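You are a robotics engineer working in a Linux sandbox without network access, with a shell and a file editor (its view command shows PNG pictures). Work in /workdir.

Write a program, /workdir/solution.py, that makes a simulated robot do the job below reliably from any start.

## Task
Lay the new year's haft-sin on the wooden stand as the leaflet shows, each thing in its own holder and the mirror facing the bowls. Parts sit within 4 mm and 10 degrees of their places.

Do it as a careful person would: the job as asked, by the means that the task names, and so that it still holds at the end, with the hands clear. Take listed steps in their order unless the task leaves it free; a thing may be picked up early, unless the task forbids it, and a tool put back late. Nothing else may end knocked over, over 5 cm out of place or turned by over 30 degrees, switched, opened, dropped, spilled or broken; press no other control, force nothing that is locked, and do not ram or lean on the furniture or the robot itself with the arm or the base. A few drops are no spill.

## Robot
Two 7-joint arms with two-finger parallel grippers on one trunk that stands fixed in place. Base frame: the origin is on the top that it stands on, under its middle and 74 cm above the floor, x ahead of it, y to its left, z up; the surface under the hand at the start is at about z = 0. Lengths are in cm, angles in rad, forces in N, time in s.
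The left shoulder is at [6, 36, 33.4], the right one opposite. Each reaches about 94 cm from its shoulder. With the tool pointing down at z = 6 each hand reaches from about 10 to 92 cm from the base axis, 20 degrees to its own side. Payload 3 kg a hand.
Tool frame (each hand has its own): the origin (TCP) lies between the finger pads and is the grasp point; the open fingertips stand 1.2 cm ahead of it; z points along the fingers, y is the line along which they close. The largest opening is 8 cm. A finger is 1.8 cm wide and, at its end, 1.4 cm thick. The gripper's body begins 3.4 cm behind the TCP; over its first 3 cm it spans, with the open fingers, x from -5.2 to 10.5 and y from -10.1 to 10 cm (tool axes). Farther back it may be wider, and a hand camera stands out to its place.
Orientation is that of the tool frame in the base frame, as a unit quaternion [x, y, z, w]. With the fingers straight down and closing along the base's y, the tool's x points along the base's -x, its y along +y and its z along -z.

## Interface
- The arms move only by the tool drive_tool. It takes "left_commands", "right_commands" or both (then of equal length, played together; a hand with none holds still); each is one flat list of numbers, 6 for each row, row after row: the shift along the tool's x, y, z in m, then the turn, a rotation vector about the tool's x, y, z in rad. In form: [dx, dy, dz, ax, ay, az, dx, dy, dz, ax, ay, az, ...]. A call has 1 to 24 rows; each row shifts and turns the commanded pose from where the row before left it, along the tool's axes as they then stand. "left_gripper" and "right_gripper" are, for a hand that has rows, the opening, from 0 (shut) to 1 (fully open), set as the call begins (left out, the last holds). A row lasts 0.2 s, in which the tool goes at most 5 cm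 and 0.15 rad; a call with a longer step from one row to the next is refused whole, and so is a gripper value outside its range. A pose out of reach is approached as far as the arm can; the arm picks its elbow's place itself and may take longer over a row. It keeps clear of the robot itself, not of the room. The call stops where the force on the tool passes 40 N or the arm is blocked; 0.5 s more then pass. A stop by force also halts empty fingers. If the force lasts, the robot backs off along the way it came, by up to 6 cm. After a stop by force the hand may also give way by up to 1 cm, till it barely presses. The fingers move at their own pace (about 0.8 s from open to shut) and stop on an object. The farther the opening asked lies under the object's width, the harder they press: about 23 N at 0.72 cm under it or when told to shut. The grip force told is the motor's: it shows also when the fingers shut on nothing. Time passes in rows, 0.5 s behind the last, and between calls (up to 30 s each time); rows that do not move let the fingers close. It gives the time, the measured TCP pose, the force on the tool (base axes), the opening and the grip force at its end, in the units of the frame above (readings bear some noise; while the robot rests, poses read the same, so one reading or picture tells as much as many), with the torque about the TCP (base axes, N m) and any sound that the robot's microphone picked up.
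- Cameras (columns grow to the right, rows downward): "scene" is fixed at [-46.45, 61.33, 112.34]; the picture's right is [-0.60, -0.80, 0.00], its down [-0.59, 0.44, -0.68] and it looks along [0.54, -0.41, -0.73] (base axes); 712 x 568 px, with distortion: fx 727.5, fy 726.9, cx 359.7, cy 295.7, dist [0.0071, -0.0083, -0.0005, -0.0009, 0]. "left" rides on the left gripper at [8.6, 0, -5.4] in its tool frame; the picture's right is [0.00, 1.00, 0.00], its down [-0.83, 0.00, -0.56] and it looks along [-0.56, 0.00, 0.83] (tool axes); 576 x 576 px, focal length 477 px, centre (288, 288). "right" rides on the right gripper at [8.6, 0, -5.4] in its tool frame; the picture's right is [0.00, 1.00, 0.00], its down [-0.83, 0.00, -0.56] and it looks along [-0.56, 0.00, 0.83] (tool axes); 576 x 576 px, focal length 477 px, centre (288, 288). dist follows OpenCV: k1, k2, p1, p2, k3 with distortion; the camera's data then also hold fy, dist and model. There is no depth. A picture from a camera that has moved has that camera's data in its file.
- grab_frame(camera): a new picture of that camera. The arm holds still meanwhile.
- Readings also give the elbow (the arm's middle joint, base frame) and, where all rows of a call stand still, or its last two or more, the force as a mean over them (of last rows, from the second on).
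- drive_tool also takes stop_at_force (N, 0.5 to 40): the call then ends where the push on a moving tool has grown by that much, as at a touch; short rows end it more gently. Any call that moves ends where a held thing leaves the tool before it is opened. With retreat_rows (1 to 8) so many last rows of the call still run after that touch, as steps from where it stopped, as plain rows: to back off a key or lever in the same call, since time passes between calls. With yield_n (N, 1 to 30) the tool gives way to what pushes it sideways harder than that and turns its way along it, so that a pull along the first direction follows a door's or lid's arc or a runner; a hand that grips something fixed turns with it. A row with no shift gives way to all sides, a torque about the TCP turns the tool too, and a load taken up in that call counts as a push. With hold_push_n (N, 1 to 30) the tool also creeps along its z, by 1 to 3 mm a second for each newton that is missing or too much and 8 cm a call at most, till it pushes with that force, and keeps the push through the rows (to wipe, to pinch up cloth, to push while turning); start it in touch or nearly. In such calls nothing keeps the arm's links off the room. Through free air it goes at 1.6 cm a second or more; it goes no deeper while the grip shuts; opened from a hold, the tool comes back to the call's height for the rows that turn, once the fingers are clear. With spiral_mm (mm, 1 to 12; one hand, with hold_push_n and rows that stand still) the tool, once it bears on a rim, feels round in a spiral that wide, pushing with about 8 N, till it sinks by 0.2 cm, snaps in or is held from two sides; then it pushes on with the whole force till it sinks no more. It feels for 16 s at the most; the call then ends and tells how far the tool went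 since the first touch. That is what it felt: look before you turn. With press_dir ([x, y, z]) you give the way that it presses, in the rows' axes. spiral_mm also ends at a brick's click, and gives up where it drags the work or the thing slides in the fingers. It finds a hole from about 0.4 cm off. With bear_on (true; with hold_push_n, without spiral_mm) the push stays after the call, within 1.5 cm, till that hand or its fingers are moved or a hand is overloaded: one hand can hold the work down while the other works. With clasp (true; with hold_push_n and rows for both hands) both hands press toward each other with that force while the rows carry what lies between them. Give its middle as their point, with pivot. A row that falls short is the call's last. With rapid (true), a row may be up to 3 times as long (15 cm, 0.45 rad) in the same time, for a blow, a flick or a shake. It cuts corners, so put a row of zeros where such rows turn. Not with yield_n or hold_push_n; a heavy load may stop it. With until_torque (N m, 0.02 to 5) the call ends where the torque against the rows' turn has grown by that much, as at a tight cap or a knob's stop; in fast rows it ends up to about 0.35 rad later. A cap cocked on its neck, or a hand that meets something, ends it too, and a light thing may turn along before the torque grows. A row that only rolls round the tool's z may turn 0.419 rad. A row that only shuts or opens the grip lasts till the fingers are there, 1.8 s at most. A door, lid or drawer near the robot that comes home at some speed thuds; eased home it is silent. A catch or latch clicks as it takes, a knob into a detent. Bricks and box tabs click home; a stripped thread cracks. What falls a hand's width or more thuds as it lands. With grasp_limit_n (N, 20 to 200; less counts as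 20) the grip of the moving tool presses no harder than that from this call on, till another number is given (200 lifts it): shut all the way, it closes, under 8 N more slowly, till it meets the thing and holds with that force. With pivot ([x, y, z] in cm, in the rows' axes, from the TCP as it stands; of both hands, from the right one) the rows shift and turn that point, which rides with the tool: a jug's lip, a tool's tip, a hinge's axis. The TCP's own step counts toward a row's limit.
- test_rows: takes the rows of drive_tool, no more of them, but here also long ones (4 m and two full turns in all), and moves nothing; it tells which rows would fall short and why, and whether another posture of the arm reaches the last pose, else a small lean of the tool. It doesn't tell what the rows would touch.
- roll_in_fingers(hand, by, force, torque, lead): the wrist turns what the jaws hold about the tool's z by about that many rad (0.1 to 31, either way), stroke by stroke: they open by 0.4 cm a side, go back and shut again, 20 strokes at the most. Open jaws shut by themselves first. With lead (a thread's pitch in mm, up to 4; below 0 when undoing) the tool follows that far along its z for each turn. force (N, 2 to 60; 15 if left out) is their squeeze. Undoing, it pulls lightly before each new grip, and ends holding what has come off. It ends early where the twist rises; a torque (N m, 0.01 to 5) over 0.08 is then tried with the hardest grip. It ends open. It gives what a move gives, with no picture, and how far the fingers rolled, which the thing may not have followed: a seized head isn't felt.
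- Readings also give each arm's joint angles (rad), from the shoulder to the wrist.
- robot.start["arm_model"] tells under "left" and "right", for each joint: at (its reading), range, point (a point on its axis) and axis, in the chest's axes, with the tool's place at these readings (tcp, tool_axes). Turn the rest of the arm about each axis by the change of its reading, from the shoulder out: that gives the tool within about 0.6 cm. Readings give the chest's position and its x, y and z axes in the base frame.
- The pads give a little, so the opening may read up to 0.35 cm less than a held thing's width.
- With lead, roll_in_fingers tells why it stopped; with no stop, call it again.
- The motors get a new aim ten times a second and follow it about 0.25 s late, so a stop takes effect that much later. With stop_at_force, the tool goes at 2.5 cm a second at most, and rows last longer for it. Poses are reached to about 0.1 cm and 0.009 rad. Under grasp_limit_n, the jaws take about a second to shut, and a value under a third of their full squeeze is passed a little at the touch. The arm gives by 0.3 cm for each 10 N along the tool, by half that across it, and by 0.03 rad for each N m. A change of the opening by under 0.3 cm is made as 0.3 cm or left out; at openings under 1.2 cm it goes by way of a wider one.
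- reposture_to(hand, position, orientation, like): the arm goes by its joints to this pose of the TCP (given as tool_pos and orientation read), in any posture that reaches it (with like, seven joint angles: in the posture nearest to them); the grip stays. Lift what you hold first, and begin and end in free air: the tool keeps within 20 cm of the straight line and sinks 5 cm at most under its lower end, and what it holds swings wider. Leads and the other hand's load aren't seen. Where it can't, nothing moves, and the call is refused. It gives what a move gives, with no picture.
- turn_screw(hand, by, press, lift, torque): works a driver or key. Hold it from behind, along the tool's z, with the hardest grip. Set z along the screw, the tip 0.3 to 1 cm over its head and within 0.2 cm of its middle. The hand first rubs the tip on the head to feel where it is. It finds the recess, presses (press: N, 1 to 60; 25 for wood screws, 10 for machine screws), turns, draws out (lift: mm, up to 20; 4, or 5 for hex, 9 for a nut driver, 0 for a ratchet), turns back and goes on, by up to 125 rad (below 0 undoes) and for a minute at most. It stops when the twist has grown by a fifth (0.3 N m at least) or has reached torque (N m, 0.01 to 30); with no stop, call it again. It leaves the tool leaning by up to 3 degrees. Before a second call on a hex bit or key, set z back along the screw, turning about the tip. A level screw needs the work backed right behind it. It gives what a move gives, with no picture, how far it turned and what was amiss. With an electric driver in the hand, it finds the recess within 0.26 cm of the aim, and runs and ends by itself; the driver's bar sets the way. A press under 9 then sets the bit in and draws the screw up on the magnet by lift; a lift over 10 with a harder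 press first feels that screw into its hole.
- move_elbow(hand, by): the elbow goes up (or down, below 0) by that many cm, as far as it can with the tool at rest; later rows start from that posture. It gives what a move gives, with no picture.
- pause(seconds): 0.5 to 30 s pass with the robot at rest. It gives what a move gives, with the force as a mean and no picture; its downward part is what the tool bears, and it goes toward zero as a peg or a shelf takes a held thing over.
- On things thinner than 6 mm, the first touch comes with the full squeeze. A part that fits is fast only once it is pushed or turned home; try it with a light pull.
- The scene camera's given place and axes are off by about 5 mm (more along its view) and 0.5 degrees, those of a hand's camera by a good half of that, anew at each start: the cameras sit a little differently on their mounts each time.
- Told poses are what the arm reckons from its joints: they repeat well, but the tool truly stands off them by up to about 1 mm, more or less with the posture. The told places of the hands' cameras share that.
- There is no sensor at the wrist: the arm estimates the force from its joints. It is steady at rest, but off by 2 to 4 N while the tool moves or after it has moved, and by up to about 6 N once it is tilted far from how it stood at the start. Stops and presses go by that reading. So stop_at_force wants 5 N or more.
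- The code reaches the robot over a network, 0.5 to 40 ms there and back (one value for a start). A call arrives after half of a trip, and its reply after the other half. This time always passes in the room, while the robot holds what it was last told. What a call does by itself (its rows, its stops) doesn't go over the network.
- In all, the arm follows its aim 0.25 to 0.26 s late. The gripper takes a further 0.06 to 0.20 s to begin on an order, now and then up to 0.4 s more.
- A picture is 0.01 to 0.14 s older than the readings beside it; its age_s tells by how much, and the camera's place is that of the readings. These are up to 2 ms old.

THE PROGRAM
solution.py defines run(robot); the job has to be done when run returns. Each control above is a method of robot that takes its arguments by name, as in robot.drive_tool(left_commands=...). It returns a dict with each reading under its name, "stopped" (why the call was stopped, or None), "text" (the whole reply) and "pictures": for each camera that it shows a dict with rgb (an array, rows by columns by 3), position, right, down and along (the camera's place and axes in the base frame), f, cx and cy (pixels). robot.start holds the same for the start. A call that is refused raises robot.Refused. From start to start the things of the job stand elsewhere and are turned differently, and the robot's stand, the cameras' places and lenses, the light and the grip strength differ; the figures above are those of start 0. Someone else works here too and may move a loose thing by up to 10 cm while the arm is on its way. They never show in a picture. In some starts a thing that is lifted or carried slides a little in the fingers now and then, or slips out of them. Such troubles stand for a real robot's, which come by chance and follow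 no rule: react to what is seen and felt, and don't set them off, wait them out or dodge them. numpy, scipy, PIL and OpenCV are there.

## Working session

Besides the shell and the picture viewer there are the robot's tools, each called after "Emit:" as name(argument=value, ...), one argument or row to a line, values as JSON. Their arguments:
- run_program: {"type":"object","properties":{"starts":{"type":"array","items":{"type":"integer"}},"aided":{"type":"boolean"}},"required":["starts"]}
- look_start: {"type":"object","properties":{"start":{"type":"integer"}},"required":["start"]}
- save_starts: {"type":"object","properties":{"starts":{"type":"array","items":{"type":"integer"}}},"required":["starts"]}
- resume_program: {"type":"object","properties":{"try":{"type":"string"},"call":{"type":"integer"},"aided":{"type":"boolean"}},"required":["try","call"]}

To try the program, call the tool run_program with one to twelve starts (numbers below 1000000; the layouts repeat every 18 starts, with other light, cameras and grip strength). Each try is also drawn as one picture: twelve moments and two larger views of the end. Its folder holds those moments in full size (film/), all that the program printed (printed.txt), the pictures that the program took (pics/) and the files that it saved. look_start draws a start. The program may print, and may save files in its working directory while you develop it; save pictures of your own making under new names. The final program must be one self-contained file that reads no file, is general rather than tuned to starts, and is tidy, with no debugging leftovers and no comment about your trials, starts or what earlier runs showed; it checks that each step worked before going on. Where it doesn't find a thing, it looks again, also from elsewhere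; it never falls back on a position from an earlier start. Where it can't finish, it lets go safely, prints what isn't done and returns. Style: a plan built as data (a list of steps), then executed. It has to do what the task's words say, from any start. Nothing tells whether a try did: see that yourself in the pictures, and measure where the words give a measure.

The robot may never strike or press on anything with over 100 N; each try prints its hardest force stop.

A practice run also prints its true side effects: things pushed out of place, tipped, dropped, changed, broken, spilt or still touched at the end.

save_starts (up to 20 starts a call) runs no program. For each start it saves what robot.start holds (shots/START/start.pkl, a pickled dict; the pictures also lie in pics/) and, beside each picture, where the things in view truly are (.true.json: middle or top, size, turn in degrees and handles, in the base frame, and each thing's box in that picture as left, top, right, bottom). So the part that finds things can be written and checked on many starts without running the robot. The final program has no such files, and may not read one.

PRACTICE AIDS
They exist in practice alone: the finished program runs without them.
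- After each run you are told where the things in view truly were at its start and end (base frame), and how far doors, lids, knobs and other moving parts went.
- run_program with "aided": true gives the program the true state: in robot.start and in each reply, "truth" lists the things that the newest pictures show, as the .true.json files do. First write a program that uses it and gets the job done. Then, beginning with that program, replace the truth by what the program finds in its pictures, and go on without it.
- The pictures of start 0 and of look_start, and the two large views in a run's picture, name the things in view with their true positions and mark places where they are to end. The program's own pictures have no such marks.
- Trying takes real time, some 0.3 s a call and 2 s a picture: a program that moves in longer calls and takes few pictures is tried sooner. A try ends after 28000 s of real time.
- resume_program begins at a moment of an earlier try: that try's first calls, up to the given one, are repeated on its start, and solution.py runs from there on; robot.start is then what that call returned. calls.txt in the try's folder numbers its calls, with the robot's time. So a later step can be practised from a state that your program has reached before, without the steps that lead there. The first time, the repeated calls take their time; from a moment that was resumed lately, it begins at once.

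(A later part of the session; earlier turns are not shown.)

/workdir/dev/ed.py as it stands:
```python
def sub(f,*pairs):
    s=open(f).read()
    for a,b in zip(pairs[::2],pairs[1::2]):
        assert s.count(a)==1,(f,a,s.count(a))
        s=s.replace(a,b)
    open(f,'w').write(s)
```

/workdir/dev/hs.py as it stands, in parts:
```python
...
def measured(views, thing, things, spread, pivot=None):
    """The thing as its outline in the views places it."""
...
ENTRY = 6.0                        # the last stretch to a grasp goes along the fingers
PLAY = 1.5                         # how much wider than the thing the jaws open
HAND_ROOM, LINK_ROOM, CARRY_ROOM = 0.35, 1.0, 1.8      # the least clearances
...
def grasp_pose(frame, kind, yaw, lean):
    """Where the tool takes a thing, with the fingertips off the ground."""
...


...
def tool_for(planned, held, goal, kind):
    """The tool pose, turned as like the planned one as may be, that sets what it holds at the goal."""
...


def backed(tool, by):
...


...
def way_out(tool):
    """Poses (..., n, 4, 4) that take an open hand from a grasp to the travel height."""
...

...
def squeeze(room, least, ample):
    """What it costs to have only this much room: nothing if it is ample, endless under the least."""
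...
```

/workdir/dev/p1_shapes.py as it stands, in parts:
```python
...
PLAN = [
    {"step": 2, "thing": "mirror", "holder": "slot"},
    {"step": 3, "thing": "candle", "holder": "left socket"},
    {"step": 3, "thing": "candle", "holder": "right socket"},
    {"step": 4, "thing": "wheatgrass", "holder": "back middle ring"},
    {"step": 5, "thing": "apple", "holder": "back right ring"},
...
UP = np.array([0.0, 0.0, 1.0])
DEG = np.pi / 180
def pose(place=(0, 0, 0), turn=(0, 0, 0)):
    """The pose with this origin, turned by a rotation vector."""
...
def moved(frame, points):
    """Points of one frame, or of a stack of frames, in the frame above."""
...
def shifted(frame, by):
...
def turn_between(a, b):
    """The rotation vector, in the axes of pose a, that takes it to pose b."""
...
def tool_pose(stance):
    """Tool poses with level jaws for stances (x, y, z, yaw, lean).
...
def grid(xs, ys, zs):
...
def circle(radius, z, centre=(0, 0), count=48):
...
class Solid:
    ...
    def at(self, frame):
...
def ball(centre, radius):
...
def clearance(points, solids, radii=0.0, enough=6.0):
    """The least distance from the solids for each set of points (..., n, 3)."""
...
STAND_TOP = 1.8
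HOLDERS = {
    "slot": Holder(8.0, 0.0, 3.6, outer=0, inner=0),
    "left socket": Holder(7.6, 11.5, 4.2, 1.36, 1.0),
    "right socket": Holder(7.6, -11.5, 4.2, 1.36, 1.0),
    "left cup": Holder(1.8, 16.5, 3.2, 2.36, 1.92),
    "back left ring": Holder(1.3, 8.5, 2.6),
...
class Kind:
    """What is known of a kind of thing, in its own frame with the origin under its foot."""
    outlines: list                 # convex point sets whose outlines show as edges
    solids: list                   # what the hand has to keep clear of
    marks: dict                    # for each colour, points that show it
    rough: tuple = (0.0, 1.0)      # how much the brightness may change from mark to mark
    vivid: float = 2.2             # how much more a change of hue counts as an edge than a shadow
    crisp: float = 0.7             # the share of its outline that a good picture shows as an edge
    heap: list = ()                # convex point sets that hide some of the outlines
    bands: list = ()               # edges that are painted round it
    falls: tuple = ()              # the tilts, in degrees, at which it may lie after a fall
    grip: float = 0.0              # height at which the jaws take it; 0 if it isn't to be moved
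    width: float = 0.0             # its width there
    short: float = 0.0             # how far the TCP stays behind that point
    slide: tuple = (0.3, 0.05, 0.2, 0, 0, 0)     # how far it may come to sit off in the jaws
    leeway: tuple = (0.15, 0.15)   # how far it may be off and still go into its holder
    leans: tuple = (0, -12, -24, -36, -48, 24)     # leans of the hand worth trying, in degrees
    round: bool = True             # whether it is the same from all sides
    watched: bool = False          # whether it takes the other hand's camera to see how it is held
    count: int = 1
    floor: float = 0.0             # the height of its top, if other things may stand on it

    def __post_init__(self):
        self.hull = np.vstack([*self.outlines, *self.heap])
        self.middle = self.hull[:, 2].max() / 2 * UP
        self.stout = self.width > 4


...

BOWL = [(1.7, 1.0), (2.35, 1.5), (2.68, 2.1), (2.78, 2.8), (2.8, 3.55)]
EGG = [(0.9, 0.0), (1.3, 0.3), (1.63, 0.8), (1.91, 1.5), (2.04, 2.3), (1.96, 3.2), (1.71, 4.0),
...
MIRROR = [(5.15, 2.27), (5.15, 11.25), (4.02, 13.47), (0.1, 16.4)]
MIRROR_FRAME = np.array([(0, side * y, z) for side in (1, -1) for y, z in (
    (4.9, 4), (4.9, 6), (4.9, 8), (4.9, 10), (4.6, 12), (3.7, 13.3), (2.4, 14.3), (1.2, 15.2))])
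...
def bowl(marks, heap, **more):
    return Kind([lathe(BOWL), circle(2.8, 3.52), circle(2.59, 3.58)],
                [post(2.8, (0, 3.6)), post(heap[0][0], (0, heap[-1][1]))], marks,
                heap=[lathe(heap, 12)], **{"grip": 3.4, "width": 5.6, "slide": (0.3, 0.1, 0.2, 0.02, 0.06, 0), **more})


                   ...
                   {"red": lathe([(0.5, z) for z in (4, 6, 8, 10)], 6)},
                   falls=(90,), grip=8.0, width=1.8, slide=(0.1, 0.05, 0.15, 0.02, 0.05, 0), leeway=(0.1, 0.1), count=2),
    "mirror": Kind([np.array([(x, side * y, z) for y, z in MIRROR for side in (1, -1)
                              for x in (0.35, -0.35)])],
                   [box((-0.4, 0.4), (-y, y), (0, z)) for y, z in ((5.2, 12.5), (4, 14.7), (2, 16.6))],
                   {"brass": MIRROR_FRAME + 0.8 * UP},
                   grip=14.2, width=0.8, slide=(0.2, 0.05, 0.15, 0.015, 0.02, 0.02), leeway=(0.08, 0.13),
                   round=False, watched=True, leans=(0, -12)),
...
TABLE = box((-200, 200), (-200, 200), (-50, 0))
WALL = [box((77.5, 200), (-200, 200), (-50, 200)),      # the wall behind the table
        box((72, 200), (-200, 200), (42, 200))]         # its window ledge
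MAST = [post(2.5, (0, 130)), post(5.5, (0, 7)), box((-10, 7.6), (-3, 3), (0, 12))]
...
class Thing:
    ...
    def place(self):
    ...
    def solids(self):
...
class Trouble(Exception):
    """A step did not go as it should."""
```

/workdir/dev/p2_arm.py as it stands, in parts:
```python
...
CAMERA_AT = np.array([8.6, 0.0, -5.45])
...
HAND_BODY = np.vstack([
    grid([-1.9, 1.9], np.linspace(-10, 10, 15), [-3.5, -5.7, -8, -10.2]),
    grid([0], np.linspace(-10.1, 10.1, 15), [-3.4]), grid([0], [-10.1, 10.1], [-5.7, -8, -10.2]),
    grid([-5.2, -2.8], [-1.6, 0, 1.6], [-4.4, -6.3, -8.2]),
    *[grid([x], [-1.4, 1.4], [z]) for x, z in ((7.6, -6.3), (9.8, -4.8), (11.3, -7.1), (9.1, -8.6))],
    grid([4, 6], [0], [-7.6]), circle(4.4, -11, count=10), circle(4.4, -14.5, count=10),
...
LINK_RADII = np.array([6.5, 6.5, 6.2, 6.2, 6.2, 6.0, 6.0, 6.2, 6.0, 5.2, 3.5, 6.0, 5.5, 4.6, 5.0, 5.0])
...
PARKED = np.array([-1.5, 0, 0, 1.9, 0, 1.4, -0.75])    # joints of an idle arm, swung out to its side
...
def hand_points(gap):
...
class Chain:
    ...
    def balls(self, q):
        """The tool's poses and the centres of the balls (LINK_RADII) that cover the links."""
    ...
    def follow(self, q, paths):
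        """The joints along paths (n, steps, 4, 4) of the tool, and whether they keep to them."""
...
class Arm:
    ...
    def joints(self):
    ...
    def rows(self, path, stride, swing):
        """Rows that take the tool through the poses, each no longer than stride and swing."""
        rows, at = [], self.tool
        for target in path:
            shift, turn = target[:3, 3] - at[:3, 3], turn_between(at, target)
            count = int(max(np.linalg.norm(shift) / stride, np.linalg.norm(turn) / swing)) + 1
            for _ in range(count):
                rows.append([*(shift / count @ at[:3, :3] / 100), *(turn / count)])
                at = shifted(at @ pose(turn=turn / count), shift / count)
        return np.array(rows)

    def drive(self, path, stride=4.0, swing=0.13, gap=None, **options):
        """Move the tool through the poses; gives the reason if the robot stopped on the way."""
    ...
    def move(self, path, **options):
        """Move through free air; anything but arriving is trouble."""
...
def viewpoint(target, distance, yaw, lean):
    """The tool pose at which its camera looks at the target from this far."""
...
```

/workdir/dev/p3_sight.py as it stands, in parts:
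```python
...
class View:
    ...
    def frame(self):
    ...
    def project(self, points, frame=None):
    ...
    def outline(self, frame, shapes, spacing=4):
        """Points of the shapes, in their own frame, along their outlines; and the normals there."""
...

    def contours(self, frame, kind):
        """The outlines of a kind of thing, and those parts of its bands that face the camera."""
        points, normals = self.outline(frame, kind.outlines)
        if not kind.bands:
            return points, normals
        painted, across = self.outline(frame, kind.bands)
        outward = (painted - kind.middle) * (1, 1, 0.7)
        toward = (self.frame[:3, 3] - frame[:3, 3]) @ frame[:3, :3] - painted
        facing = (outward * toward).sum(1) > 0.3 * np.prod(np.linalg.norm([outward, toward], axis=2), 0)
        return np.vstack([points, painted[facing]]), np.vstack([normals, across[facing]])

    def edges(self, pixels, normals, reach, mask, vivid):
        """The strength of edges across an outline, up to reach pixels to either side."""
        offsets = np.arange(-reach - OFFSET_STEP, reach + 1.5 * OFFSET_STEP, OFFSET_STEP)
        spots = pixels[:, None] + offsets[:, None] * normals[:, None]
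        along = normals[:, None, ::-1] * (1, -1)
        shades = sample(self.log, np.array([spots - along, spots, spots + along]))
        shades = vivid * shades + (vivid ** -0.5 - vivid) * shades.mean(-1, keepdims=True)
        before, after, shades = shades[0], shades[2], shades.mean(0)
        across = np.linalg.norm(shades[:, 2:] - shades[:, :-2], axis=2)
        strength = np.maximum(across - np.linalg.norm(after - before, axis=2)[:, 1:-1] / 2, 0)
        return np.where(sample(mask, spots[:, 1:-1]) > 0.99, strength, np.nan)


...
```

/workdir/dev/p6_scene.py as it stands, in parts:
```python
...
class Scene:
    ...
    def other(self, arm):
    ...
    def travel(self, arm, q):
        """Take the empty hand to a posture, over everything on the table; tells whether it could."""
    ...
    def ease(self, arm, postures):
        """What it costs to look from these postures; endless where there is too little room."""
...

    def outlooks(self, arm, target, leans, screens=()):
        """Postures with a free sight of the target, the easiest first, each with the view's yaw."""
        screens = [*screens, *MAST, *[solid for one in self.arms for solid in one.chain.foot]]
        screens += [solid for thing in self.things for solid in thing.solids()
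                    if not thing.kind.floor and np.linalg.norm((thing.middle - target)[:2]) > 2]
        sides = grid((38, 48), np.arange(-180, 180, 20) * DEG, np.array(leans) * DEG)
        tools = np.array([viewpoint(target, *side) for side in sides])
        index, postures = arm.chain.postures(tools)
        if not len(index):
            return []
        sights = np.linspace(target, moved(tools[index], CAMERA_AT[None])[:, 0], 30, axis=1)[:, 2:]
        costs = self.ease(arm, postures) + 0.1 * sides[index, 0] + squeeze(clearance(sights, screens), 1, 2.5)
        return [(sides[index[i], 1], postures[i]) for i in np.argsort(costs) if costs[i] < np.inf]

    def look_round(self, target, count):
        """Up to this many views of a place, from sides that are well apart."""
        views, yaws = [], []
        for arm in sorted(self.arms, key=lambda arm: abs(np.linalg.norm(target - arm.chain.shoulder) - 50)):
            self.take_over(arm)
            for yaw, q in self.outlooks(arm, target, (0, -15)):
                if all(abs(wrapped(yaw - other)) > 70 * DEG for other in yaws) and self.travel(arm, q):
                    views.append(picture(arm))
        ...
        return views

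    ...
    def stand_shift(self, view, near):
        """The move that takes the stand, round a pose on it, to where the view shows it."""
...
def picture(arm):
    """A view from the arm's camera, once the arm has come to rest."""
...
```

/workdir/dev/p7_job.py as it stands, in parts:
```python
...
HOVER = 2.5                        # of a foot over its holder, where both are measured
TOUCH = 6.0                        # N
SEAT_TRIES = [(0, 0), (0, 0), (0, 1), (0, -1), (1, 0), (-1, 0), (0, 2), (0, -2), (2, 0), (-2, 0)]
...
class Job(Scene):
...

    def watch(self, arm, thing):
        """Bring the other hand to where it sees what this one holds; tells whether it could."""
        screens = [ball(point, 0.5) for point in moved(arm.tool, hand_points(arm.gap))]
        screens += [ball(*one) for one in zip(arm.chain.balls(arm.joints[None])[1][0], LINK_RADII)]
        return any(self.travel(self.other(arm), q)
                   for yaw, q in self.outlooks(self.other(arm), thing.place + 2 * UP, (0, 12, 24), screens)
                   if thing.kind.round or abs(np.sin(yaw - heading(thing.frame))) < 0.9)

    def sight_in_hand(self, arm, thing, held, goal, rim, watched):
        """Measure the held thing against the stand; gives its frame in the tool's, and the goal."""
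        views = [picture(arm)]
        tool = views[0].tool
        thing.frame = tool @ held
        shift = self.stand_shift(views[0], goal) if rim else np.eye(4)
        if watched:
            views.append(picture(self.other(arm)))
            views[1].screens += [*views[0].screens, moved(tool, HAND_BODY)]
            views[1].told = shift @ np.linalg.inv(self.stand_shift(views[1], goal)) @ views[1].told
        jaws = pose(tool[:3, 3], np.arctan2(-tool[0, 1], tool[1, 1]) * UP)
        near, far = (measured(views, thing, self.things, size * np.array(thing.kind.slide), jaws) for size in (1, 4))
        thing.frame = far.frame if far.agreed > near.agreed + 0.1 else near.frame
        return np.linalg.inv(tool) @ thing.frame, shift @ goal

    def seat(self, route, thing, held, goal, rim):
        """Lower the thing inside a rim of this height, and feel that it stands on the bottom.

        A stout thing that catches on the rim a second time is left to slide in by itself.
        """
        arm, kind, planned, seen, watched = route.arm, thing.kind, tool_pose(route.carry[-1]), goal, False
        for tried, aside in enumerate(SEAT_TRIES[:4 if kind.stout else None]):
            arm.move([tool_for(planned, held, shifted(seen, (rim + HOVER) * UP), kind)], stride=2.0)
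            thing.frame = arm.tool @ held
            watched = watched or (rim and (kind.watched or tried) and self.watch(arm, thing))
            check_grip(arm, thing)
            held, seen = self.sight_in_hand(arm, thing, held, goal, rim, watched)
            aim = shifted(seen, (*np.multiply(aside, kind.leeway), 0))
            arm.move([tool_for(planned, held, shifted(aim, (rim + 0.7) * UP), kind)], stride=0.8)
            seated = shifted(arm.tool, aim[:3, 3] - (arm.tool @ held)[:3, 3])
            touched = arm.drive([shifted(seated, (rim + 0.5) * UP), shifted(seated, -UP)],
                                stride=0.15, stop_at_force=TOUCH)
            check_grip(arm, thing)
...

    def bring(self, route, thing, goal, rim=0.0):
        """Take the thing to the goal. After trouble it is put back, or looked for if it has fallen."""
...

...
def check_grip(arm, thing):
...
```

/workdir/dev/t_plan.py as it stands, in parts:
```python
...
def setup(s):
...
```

View /workdir/dev/a.png

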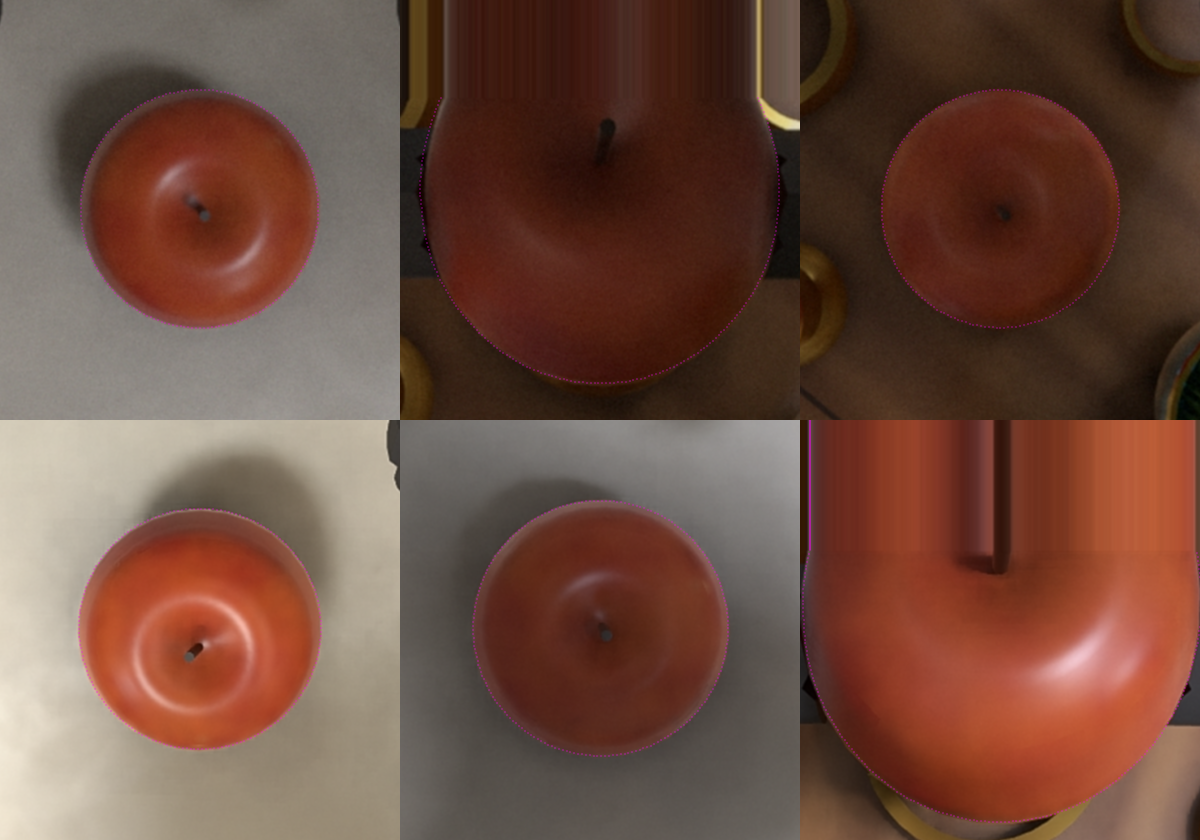

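```bash
cd /workdir/dev; export OMP_NUM_THREADS=1 OPENBLAS_NUM_THREADS=1; python3 - <<'EOF'
from ed import sub
s=open('p1_shapes.py').read()
a=s.index('BOWL = [(1.7'); b=s.index('MIRROR_FRAME =')
s=s[:a]+'''BOWL = [(1.7, 1.0), (2.33, 1.5), (2.7, 2.1), (2.78, 2.8), (2.8, 3.55)]
EGG = [(0.91, 0.0), (1.33, 0.3), (1.75, 0.8), (1.93, 1.2), (2.07, 1.6), (2.14, 2.0), (2.15, 2.4),
       (2.12, 2.8), (2.05, 3.2), (1.96, 3.6), (1.82, 4.0), (1.64, 4.35), (1.41, 4.7), (1.12, 5.0),
       (0.77, 5.25), (0.27, 5.42)]
EGG_BANDS = [(1.91, 1.15), (1.99, 1.37), (1.86, 3.88), (1.74, 4.15)]
APPLE = [(1.0, 0.0), (1.7, 0.3), (2.14, 0.8), (2.39, 1.2), (2.59, 1.6), (2.77, 2.1), (2.87, 2.6),
         (2.86, 3.05), (2.76, 3.5), (2.59, 3.9), (2.35, 4.3), (2.07, 4.62), (1.72, 4.9), (0.94, 5.15)]
CANDLE = [(0.82, 0.08), (0.885, 0.15), (0.885, 8.56), (0.27, 11.15)]
MIRROR = np.array([(x * face, y * side, z) for face in (1, -1) for side in (1, -1) for x, y, z in (
    (0.33, 5.14, 2.34), (0.33, 5.14, 11.31), (0.33, 3.99, 13.56), (0.33, 0.0, 16.6),
    (0.38, 5.08, 2.4), (0.38, 5.08, 11.29), (0.38, 3.95, 13.52), (0.38, 0.0, 16.53))])
'''+s[b:]
open('p1_shapes.py','w').write(s)
sub('p1_shapes.py','''Kind([np.array([(x, side * y, z) for y, z in MIRROR for side in (1, -1)
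                              for x in (0.35, -0.35)])],
''','''Kind([MIRROR],
''','''{"brass": MIRROR_FRAME + 0.8 * UP},
''','''{"brass": MIRROR_FRAME + 0.8 * UP}, tenon=[grid([-0.36, 0.36], [-2.93, 2.93], [0.12, 2.34])],
''','''    bands: list = ()  ''','''    tenon: list = ()               # an outline that shows only while it is lifted
    bands: list = ()  ''','circle(2.8, 3.52), circle(2.59, 3.58)','circle(2.8, 3.54), circle(2.6, 3.56)',
'np.vstack([*self.outlines, *self.heap])','np.vstack([*self.outlines, *self.heap, *self.tenon])',
'leeway=(0.08, 0.13)','leeway=(0.1, 0.1)')
s=open('p3_sight.py').read()
a=s.index('    def contours('); b=s.index('    def edges(')
s=s[:a]+'''    def contours(self, frame, kind):
        """The outlines of a kind of thing, with what the camera sees of its bands or its tenon."""
        points, normals = self.outline(frame, kind.outlines)
        if kind.bands:
            more, across = self.outline(frame, kind.bands)
            outward = (more - kind.middle) * (1, 1, 0.7)
            toward = (self.frame[:3, 3] - frame[:3, 3]) @ frame[:3, :3] - more
            shown = (outward * toward).sum(1) > 0.3 * np.prod(np.linalg.norm([outward, toward], axis=2), 0)
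        elif kind.tenon and frame[2, 3] > STAND_TOP + 2:
            more, across = self.outline(frame, kind.tenon, spacing=1)
            apart = self.project(moved(frame, more))[:, None] - self.project(moved(frame, points))
            shown = (apart * normals).sum(2).max(1) > 3
        else:
            return points, normals
        return np.vstack([points, more[shown]]), np.vstack([normals, across[shown]])

'''+s[b:]
open('p3_sight.py','w').write(s)
sub('p2_arm.py','''        for target in path:
            shift, turn = target[:3, 3] - at[:3, 3], turn_between(at, target)
            count = int(max(np.linalg.norm(shift) / stride, np.linalg.norm(turn) / swing)) + 1
''','''        for target, longest in zip(path, np.broadcast_to(stride, len(path))):
            shift, turn = target[:3, 3] - at[:3, 3], turn_between(at, target)
            count = int(max(np.linalg.norm(shift) / longest, np.linalg.norm(turn) / swing)) + 1
''')
s=open('p6_scene.py').read()
a=s.index('    def outlooks('); b=s.index('    def look_round(')
s=s[:a]+'''    def outlooks(self, arm, target, distances, leans, screens=()):
        """Postures with a free sight of the target, the easiest first: cost, the view's yaw, joints."""
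        screens = [*screens, *MAST, *[solid for one in self.arms for solid in one.chain.foot]]
        screens += [solid for thing in self.things for solid in thing.solids()
                    if not thing.kind.floor and np.linalg.norm((thing.middle - target)[:2]) > 2]
        sides = grid(distances, np.arange(-180, 180, 15) * DEG, np.array(leans) * DEG)
        tools = np.array([viewpoint(target, *side) for side in sides])
        index, postures = arm.chain.postures(tools)
        if not len(index):
            return []
        sights = np.linspace(target, moved(tools[index], CAMERA_AT[None])[:, 0], 30, axis=1)[:, 2:]
        costs = self.ease(arm, postures) + 0.1 * sides[index, 0] + squeeze(clearance(sights, screens), 0.5, 2.5)
        return [(costs[i], sides[index[i], 1], postures[i]) for i in np.argsort(costs) if costs[i] < np.inf]

'''+s[b:]
s=s.replace("for yaw, q in self.outlooks(arm, target, (0, -15)):","for _, yaw, q in self.outlooks(arm, target, (38, 48), (0, -15)):")
open('p6_scene.py','w').write(s)
s=open('p7_job.py').read()
a=s.index('    def watch('); b=s.index('    def bring(')
s=s[:a]+'''    def watch(self, arm, thing):
        """Bring the other hand to where it sees what this one holds, best from along the jaws."""
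        screens = [ball(point, 0.5) for point in moved(arm.tool, hand_points(arm.gap))]
        screens += [ball(*one) for one in zip(arm.chain.balls(arm.joints[None])[1][0], LINK_RADII)]
        jaws = np.arctan2(arm.tool[1, 1], arm.tool[0, 1])
        outlooks = self.outlooks(self.other(arm), thing.place + 2 * UP, (30, 38, 46), (0, 15, 30), screens)
        outlooks.sort(key=lambda outlook: outlook[0] + 8 * np.sin(outlook[1] - jaws) ** 4)
        return any(self.travel(self.other(arm), q) for _, _, q in outlooks[:5])

    def sight_in_hand(self, arm, thing, held, goal, rim, watched):
        """Measure the held thing against the stand; gives its frame in the tool's, and the goal.

        It takes two views to follow a thing that has slid far in the fingers.
        """
        views = [picture(arm)]
        tool = views[0].tool
        thing.frame = tool @ held
        shift = self.stand_shift(views[0], goal) if rim else np.eye(4)
        if watched:
            views.append(picture(self.other(arm)))
            views[1].screens += [*views[0].screens, moved(tool, HAND_BODY)]
            views[1].told = shift @ np.linalg.inv(self.stand_shift(views[1], goal)) @ views[1].told
        jaws = pose(tool[:3, 3], np.arctan2(-tool[0, 1], tool[1, 1]) * UP)
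        fits = [measured(views, thing, self.things, size * np.array(thing.kind.slide), jaws)
                for size in ((1, 4) if watched else (1,))]
        thing.frame = fits[-1].frame if fits[-1].agreed > fits[0].agreed + 0.04 else fits[0].frame
        return np.linalg.inv(tool) @ thing.frame, shift @ goal

    def seat(self, route, thing, grasped, goal, rim):
        """Lower the thing inside a rim of this height, and feel that it stands on the bottom.

        A stout thing that catches on the rim a second time is left to slide in by itself.
        """
        arm, kind, planned = route.arm, thing.kind, tool_pose(route.carry[-1])
        held, seen, watched = grasped, goal, False
        for tried, aside in enumerate(SEAT_TRIES[:4 if kind.stout else None]):
            arm.move([tool_for(planned, held, shifted(seen, (rim + HOVER) * UP), kind)], stride=2.0)
            thing.frame = arm.tool @ held
            watched = watched or (rim and (kind.watched or tried) and self.watch(arm, thing))
            check_grip(arm, thing)
            held, seen = self.sight_in_hand(arm, thing, grasped, goal, rim, watched)
            aim = shifted(seen, (*np.multiply(aside, kind.leeway), 0))
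            arm.move([tool_for(planned, held, shifted(aim, (rim + HOVER - 0.5) * UP), kind)], stride=0.8)
            seated = shifted(arm.tool, aim[:3, 3] - (arm.tool @ held)[:3, 3])
            touched = arm.drive([shifted(seated, (rim + 0.5) * UP), shifted(seated, -UP)],
                                stride=(0.45, 0.2), stop_at_force=TOUCH)
            check_grip(arm, thing)
            thing.frame = arm.tool @ held
            enough = rim + 0.4 if kind.stout and tried else np.clip(0.55 * rim, 0.45, 0.8)
            if touched and thing.place[2] - seen[2, 3] < enough:
                return
            arm.move([shifted(arm.tool, UP)])
        raise Trouble(f"the {thing.name} does not go down into its place")

'''+s[b:]
open('p7_job.py','w').write(s)
EOF
./build.sh
cat > t_why.py <<'EOF'
from t_plan import *
def state(s,name):
    arms,things=setup(s); stand=[t for t in things if t.name=='stand'][0]
    for step in PLAN:
        c=[t for t in things if t.name==step['thing'] and not t.holder]
        if not c: continue
        h=HOLDERS[step['holder']]; goal=stand.frame@pose((h.x,h.y,STAND_TOP)); th=min(c,key=lambda t:np.linalg.norm(t.place-goal[:3,3]))
        if th.name==name: return arms,things,th,goal
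        th.frame=goal; th.holder=step['holder']
def why(s,name,leans):
    arms,things,th,goal=state(s,name)
    low=[TABLE]+[x for o in things if o is not th for x in o.solids()]; standing=WALL+MAST+low; k=th.kind
    print('==',s,name,th.place,goal[:3,3])
    for lean in leans:
        yaws=np.arange(-180,180,6); tools=np.array([grasp_pose(th.frame,k,y*DEG,lean*DEG) for y in yaws])
        room=np.min([clearance(moved(backed(tools,by),hand_points(k.width+PLAY)),standing) for by in np.linspace(0,ENTRY,4)],0)
        u=np.flatnonzero(room>HAND_ROOM); line=f'{lean}: hand {len(u)} '
        for arm,idle in zip(arms,arms[::-1]):
            if not len(u): continue
            i,q=arm.chain.postures(tools[u])
            if not len(q): line+=f'[{arm.side[0]} -] '; continue
            sol=MAST+idle.chain.solids(PARKED),WALL,low
            own,w=arm.chain.room(q,*sol); up,ok=arm.chain.follow(q,way_out(tools[u][i])); o2,w2=arm.chain.room(up,*sol)
            lc=np.minimum(own+2,w); lu=np.where(ok,np.minimum(o2+2,w2).min(1),-9)
            b=np.argmax(lc); c=np.argmax(np.minimum(lc,lu))
            line+=f'[{arm.side[0]} ik {len(q)} best own {own[b]:.1f} w {w[b]:.1f}@{yaws[u][i[b]]} (up {lu[b]:.1f}) with up {min(lc[c],lu[c]):.1f}@{yaws[u][i[c]]}] '
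        print(line)
if __name__=='__main__':
    for a in sys.argv[1:]:
        s,n=a.split(':'); why(int(s),n,(48,36,24,12,0,-12,-24,-36,-48,-60,-70))
EOF
python3 t_why.py 3:apple "9:yellow egg"
```

```text
== 3 apple [14.7 47.6  0. ] [34.5 11.5  1.8]
48: hand 0 
36: hand 55 [l ik 60 best own 3.5 w 6.0@-144 (up -9.0) with up 5.3@-150] [r ik 28 best own -5.8 w 6.0@108 (up -5.0) with up -4.3@114] 
24: hand 60 [l ik 57 best own 2.3 w 6.0@-120 (up -9.0) with up -9.0@-54] [r ik 17 best own -9.0 w 6.0@132 (up -9.4) with up -7.5@66] 
12: hand 60 [l ik 80 best own 1.4 w 6.0@-126 (up -9.0) with up -9.0@-102] [r -] 
0: hand 60 [l ik 115 best own 0.4 w 6.0@-162 (up -9.0) with up -9.0@168] [r -] 
-12: hand 60 [l ik 80 best own -1.0 w 6.0@6 (up -9.0) with up -9.0@54] [r -] 
-24: hand 60 [l ik 49 best own -0.9 w 6.0@96 (up -9.0) with up -9.0@-24] [r ik 18 best own -5.9 w 6.0@-60 (up -4.8) with up -4.8@-60] 
-36: hand 60 [l ik 53 best own 0.6 w 6.0@6 (up -9.0) with up 1.0@84] [r ik 26 best own -4.9 w 6.0@-36 (up -6.7) with up -4.2@-66] 
-48: hand 60 [l ik 61 best own 1.4 w 6.0@54 (up 3.8) with up 3.4@54] [r ik 35 best own -4.3 w 6.0@-36 (up -5.2) with up -4.3@-66] 
-60: hand 60 [l ik 53 best own 3.7 w 5.7@48 (up 6.0) with up 5.7@48] [r ik 38 best own -4.1 w 3.5@-36 (up -4.4) with up -3.7@-60] 
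-70: hand 0 
== 9 yellow egg [  2.7 -21.7   0. ] [35.  -6.5  1.8]
48: hand 0 
36: hand 55 [l ik 85 best own 1.1 w 4.3@-108 (up 0.9) with up 0.9@-108] [r ik 50 best own -0.1 w 6.0@-66 (up 1.4) with up 1.4@-66] 
24: hand 60 [l ik 110 best own 0.3 w 6.0@-102 (up -5.1) with up 0.2@-132] [r ik 48 best own 0.1 w 6.0@-114 (up -9.0) with up -9.0@-150] 
12: hand 60 [l ik 80 best own -1.7 w 6.0@-132 (up -1.7) with up -1.7@-132] [r ik 75 best own -0.8 w 6.0@-90 (up -9.0) with up -9.0@-108] 
0: hand 60 [l ik 70 best own -2.9 w 6.0@66 (up -9.0) with up -1.0@54] [r ik 115 best own -1.9 w 6.0@-126 (up -9.0) with up -9.0@-84] 
-12: hand 60 [l ik 69 best own -0.7 w 6.0@54 (up -1.1) with up 0.6@48] [r ik 69 best own -0.7 w 6.0@54 (up -9.0) with up -9.0@102] 
-24: hand 60 [l ik 96 best own -0.2 w 6.0@54 (up -0.2) with up 1.2@48] [r ik 30 best own -0.2 w 6.0@54 (up -9.0) with up -9.0@168] 
-36: hand 60 [l ik 89 best own 0.1 w 3.3@60 (up -9.0) with up 1.3@48] [r ik 34 best own -0.6 w 6.0@108 (up -0.2) with up 1.2@114] 
-48: hand 56 [l ik 71 best own -0.0 w 2.2@78 (up 1.7) with up 1.7@78] [r ik 41 best own 0.0 w 6.0@60 (up 0.8) with up 1.6@54] 
-60: hand 43 [l ik 39 best own -1.2 w 2.1@42 (up 2.5) with up 0.8@42] [r ik 24 best own -1.2 w 2.1@42 (up 2.5) with up 0.8@42] 
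-70: hand 0 
```

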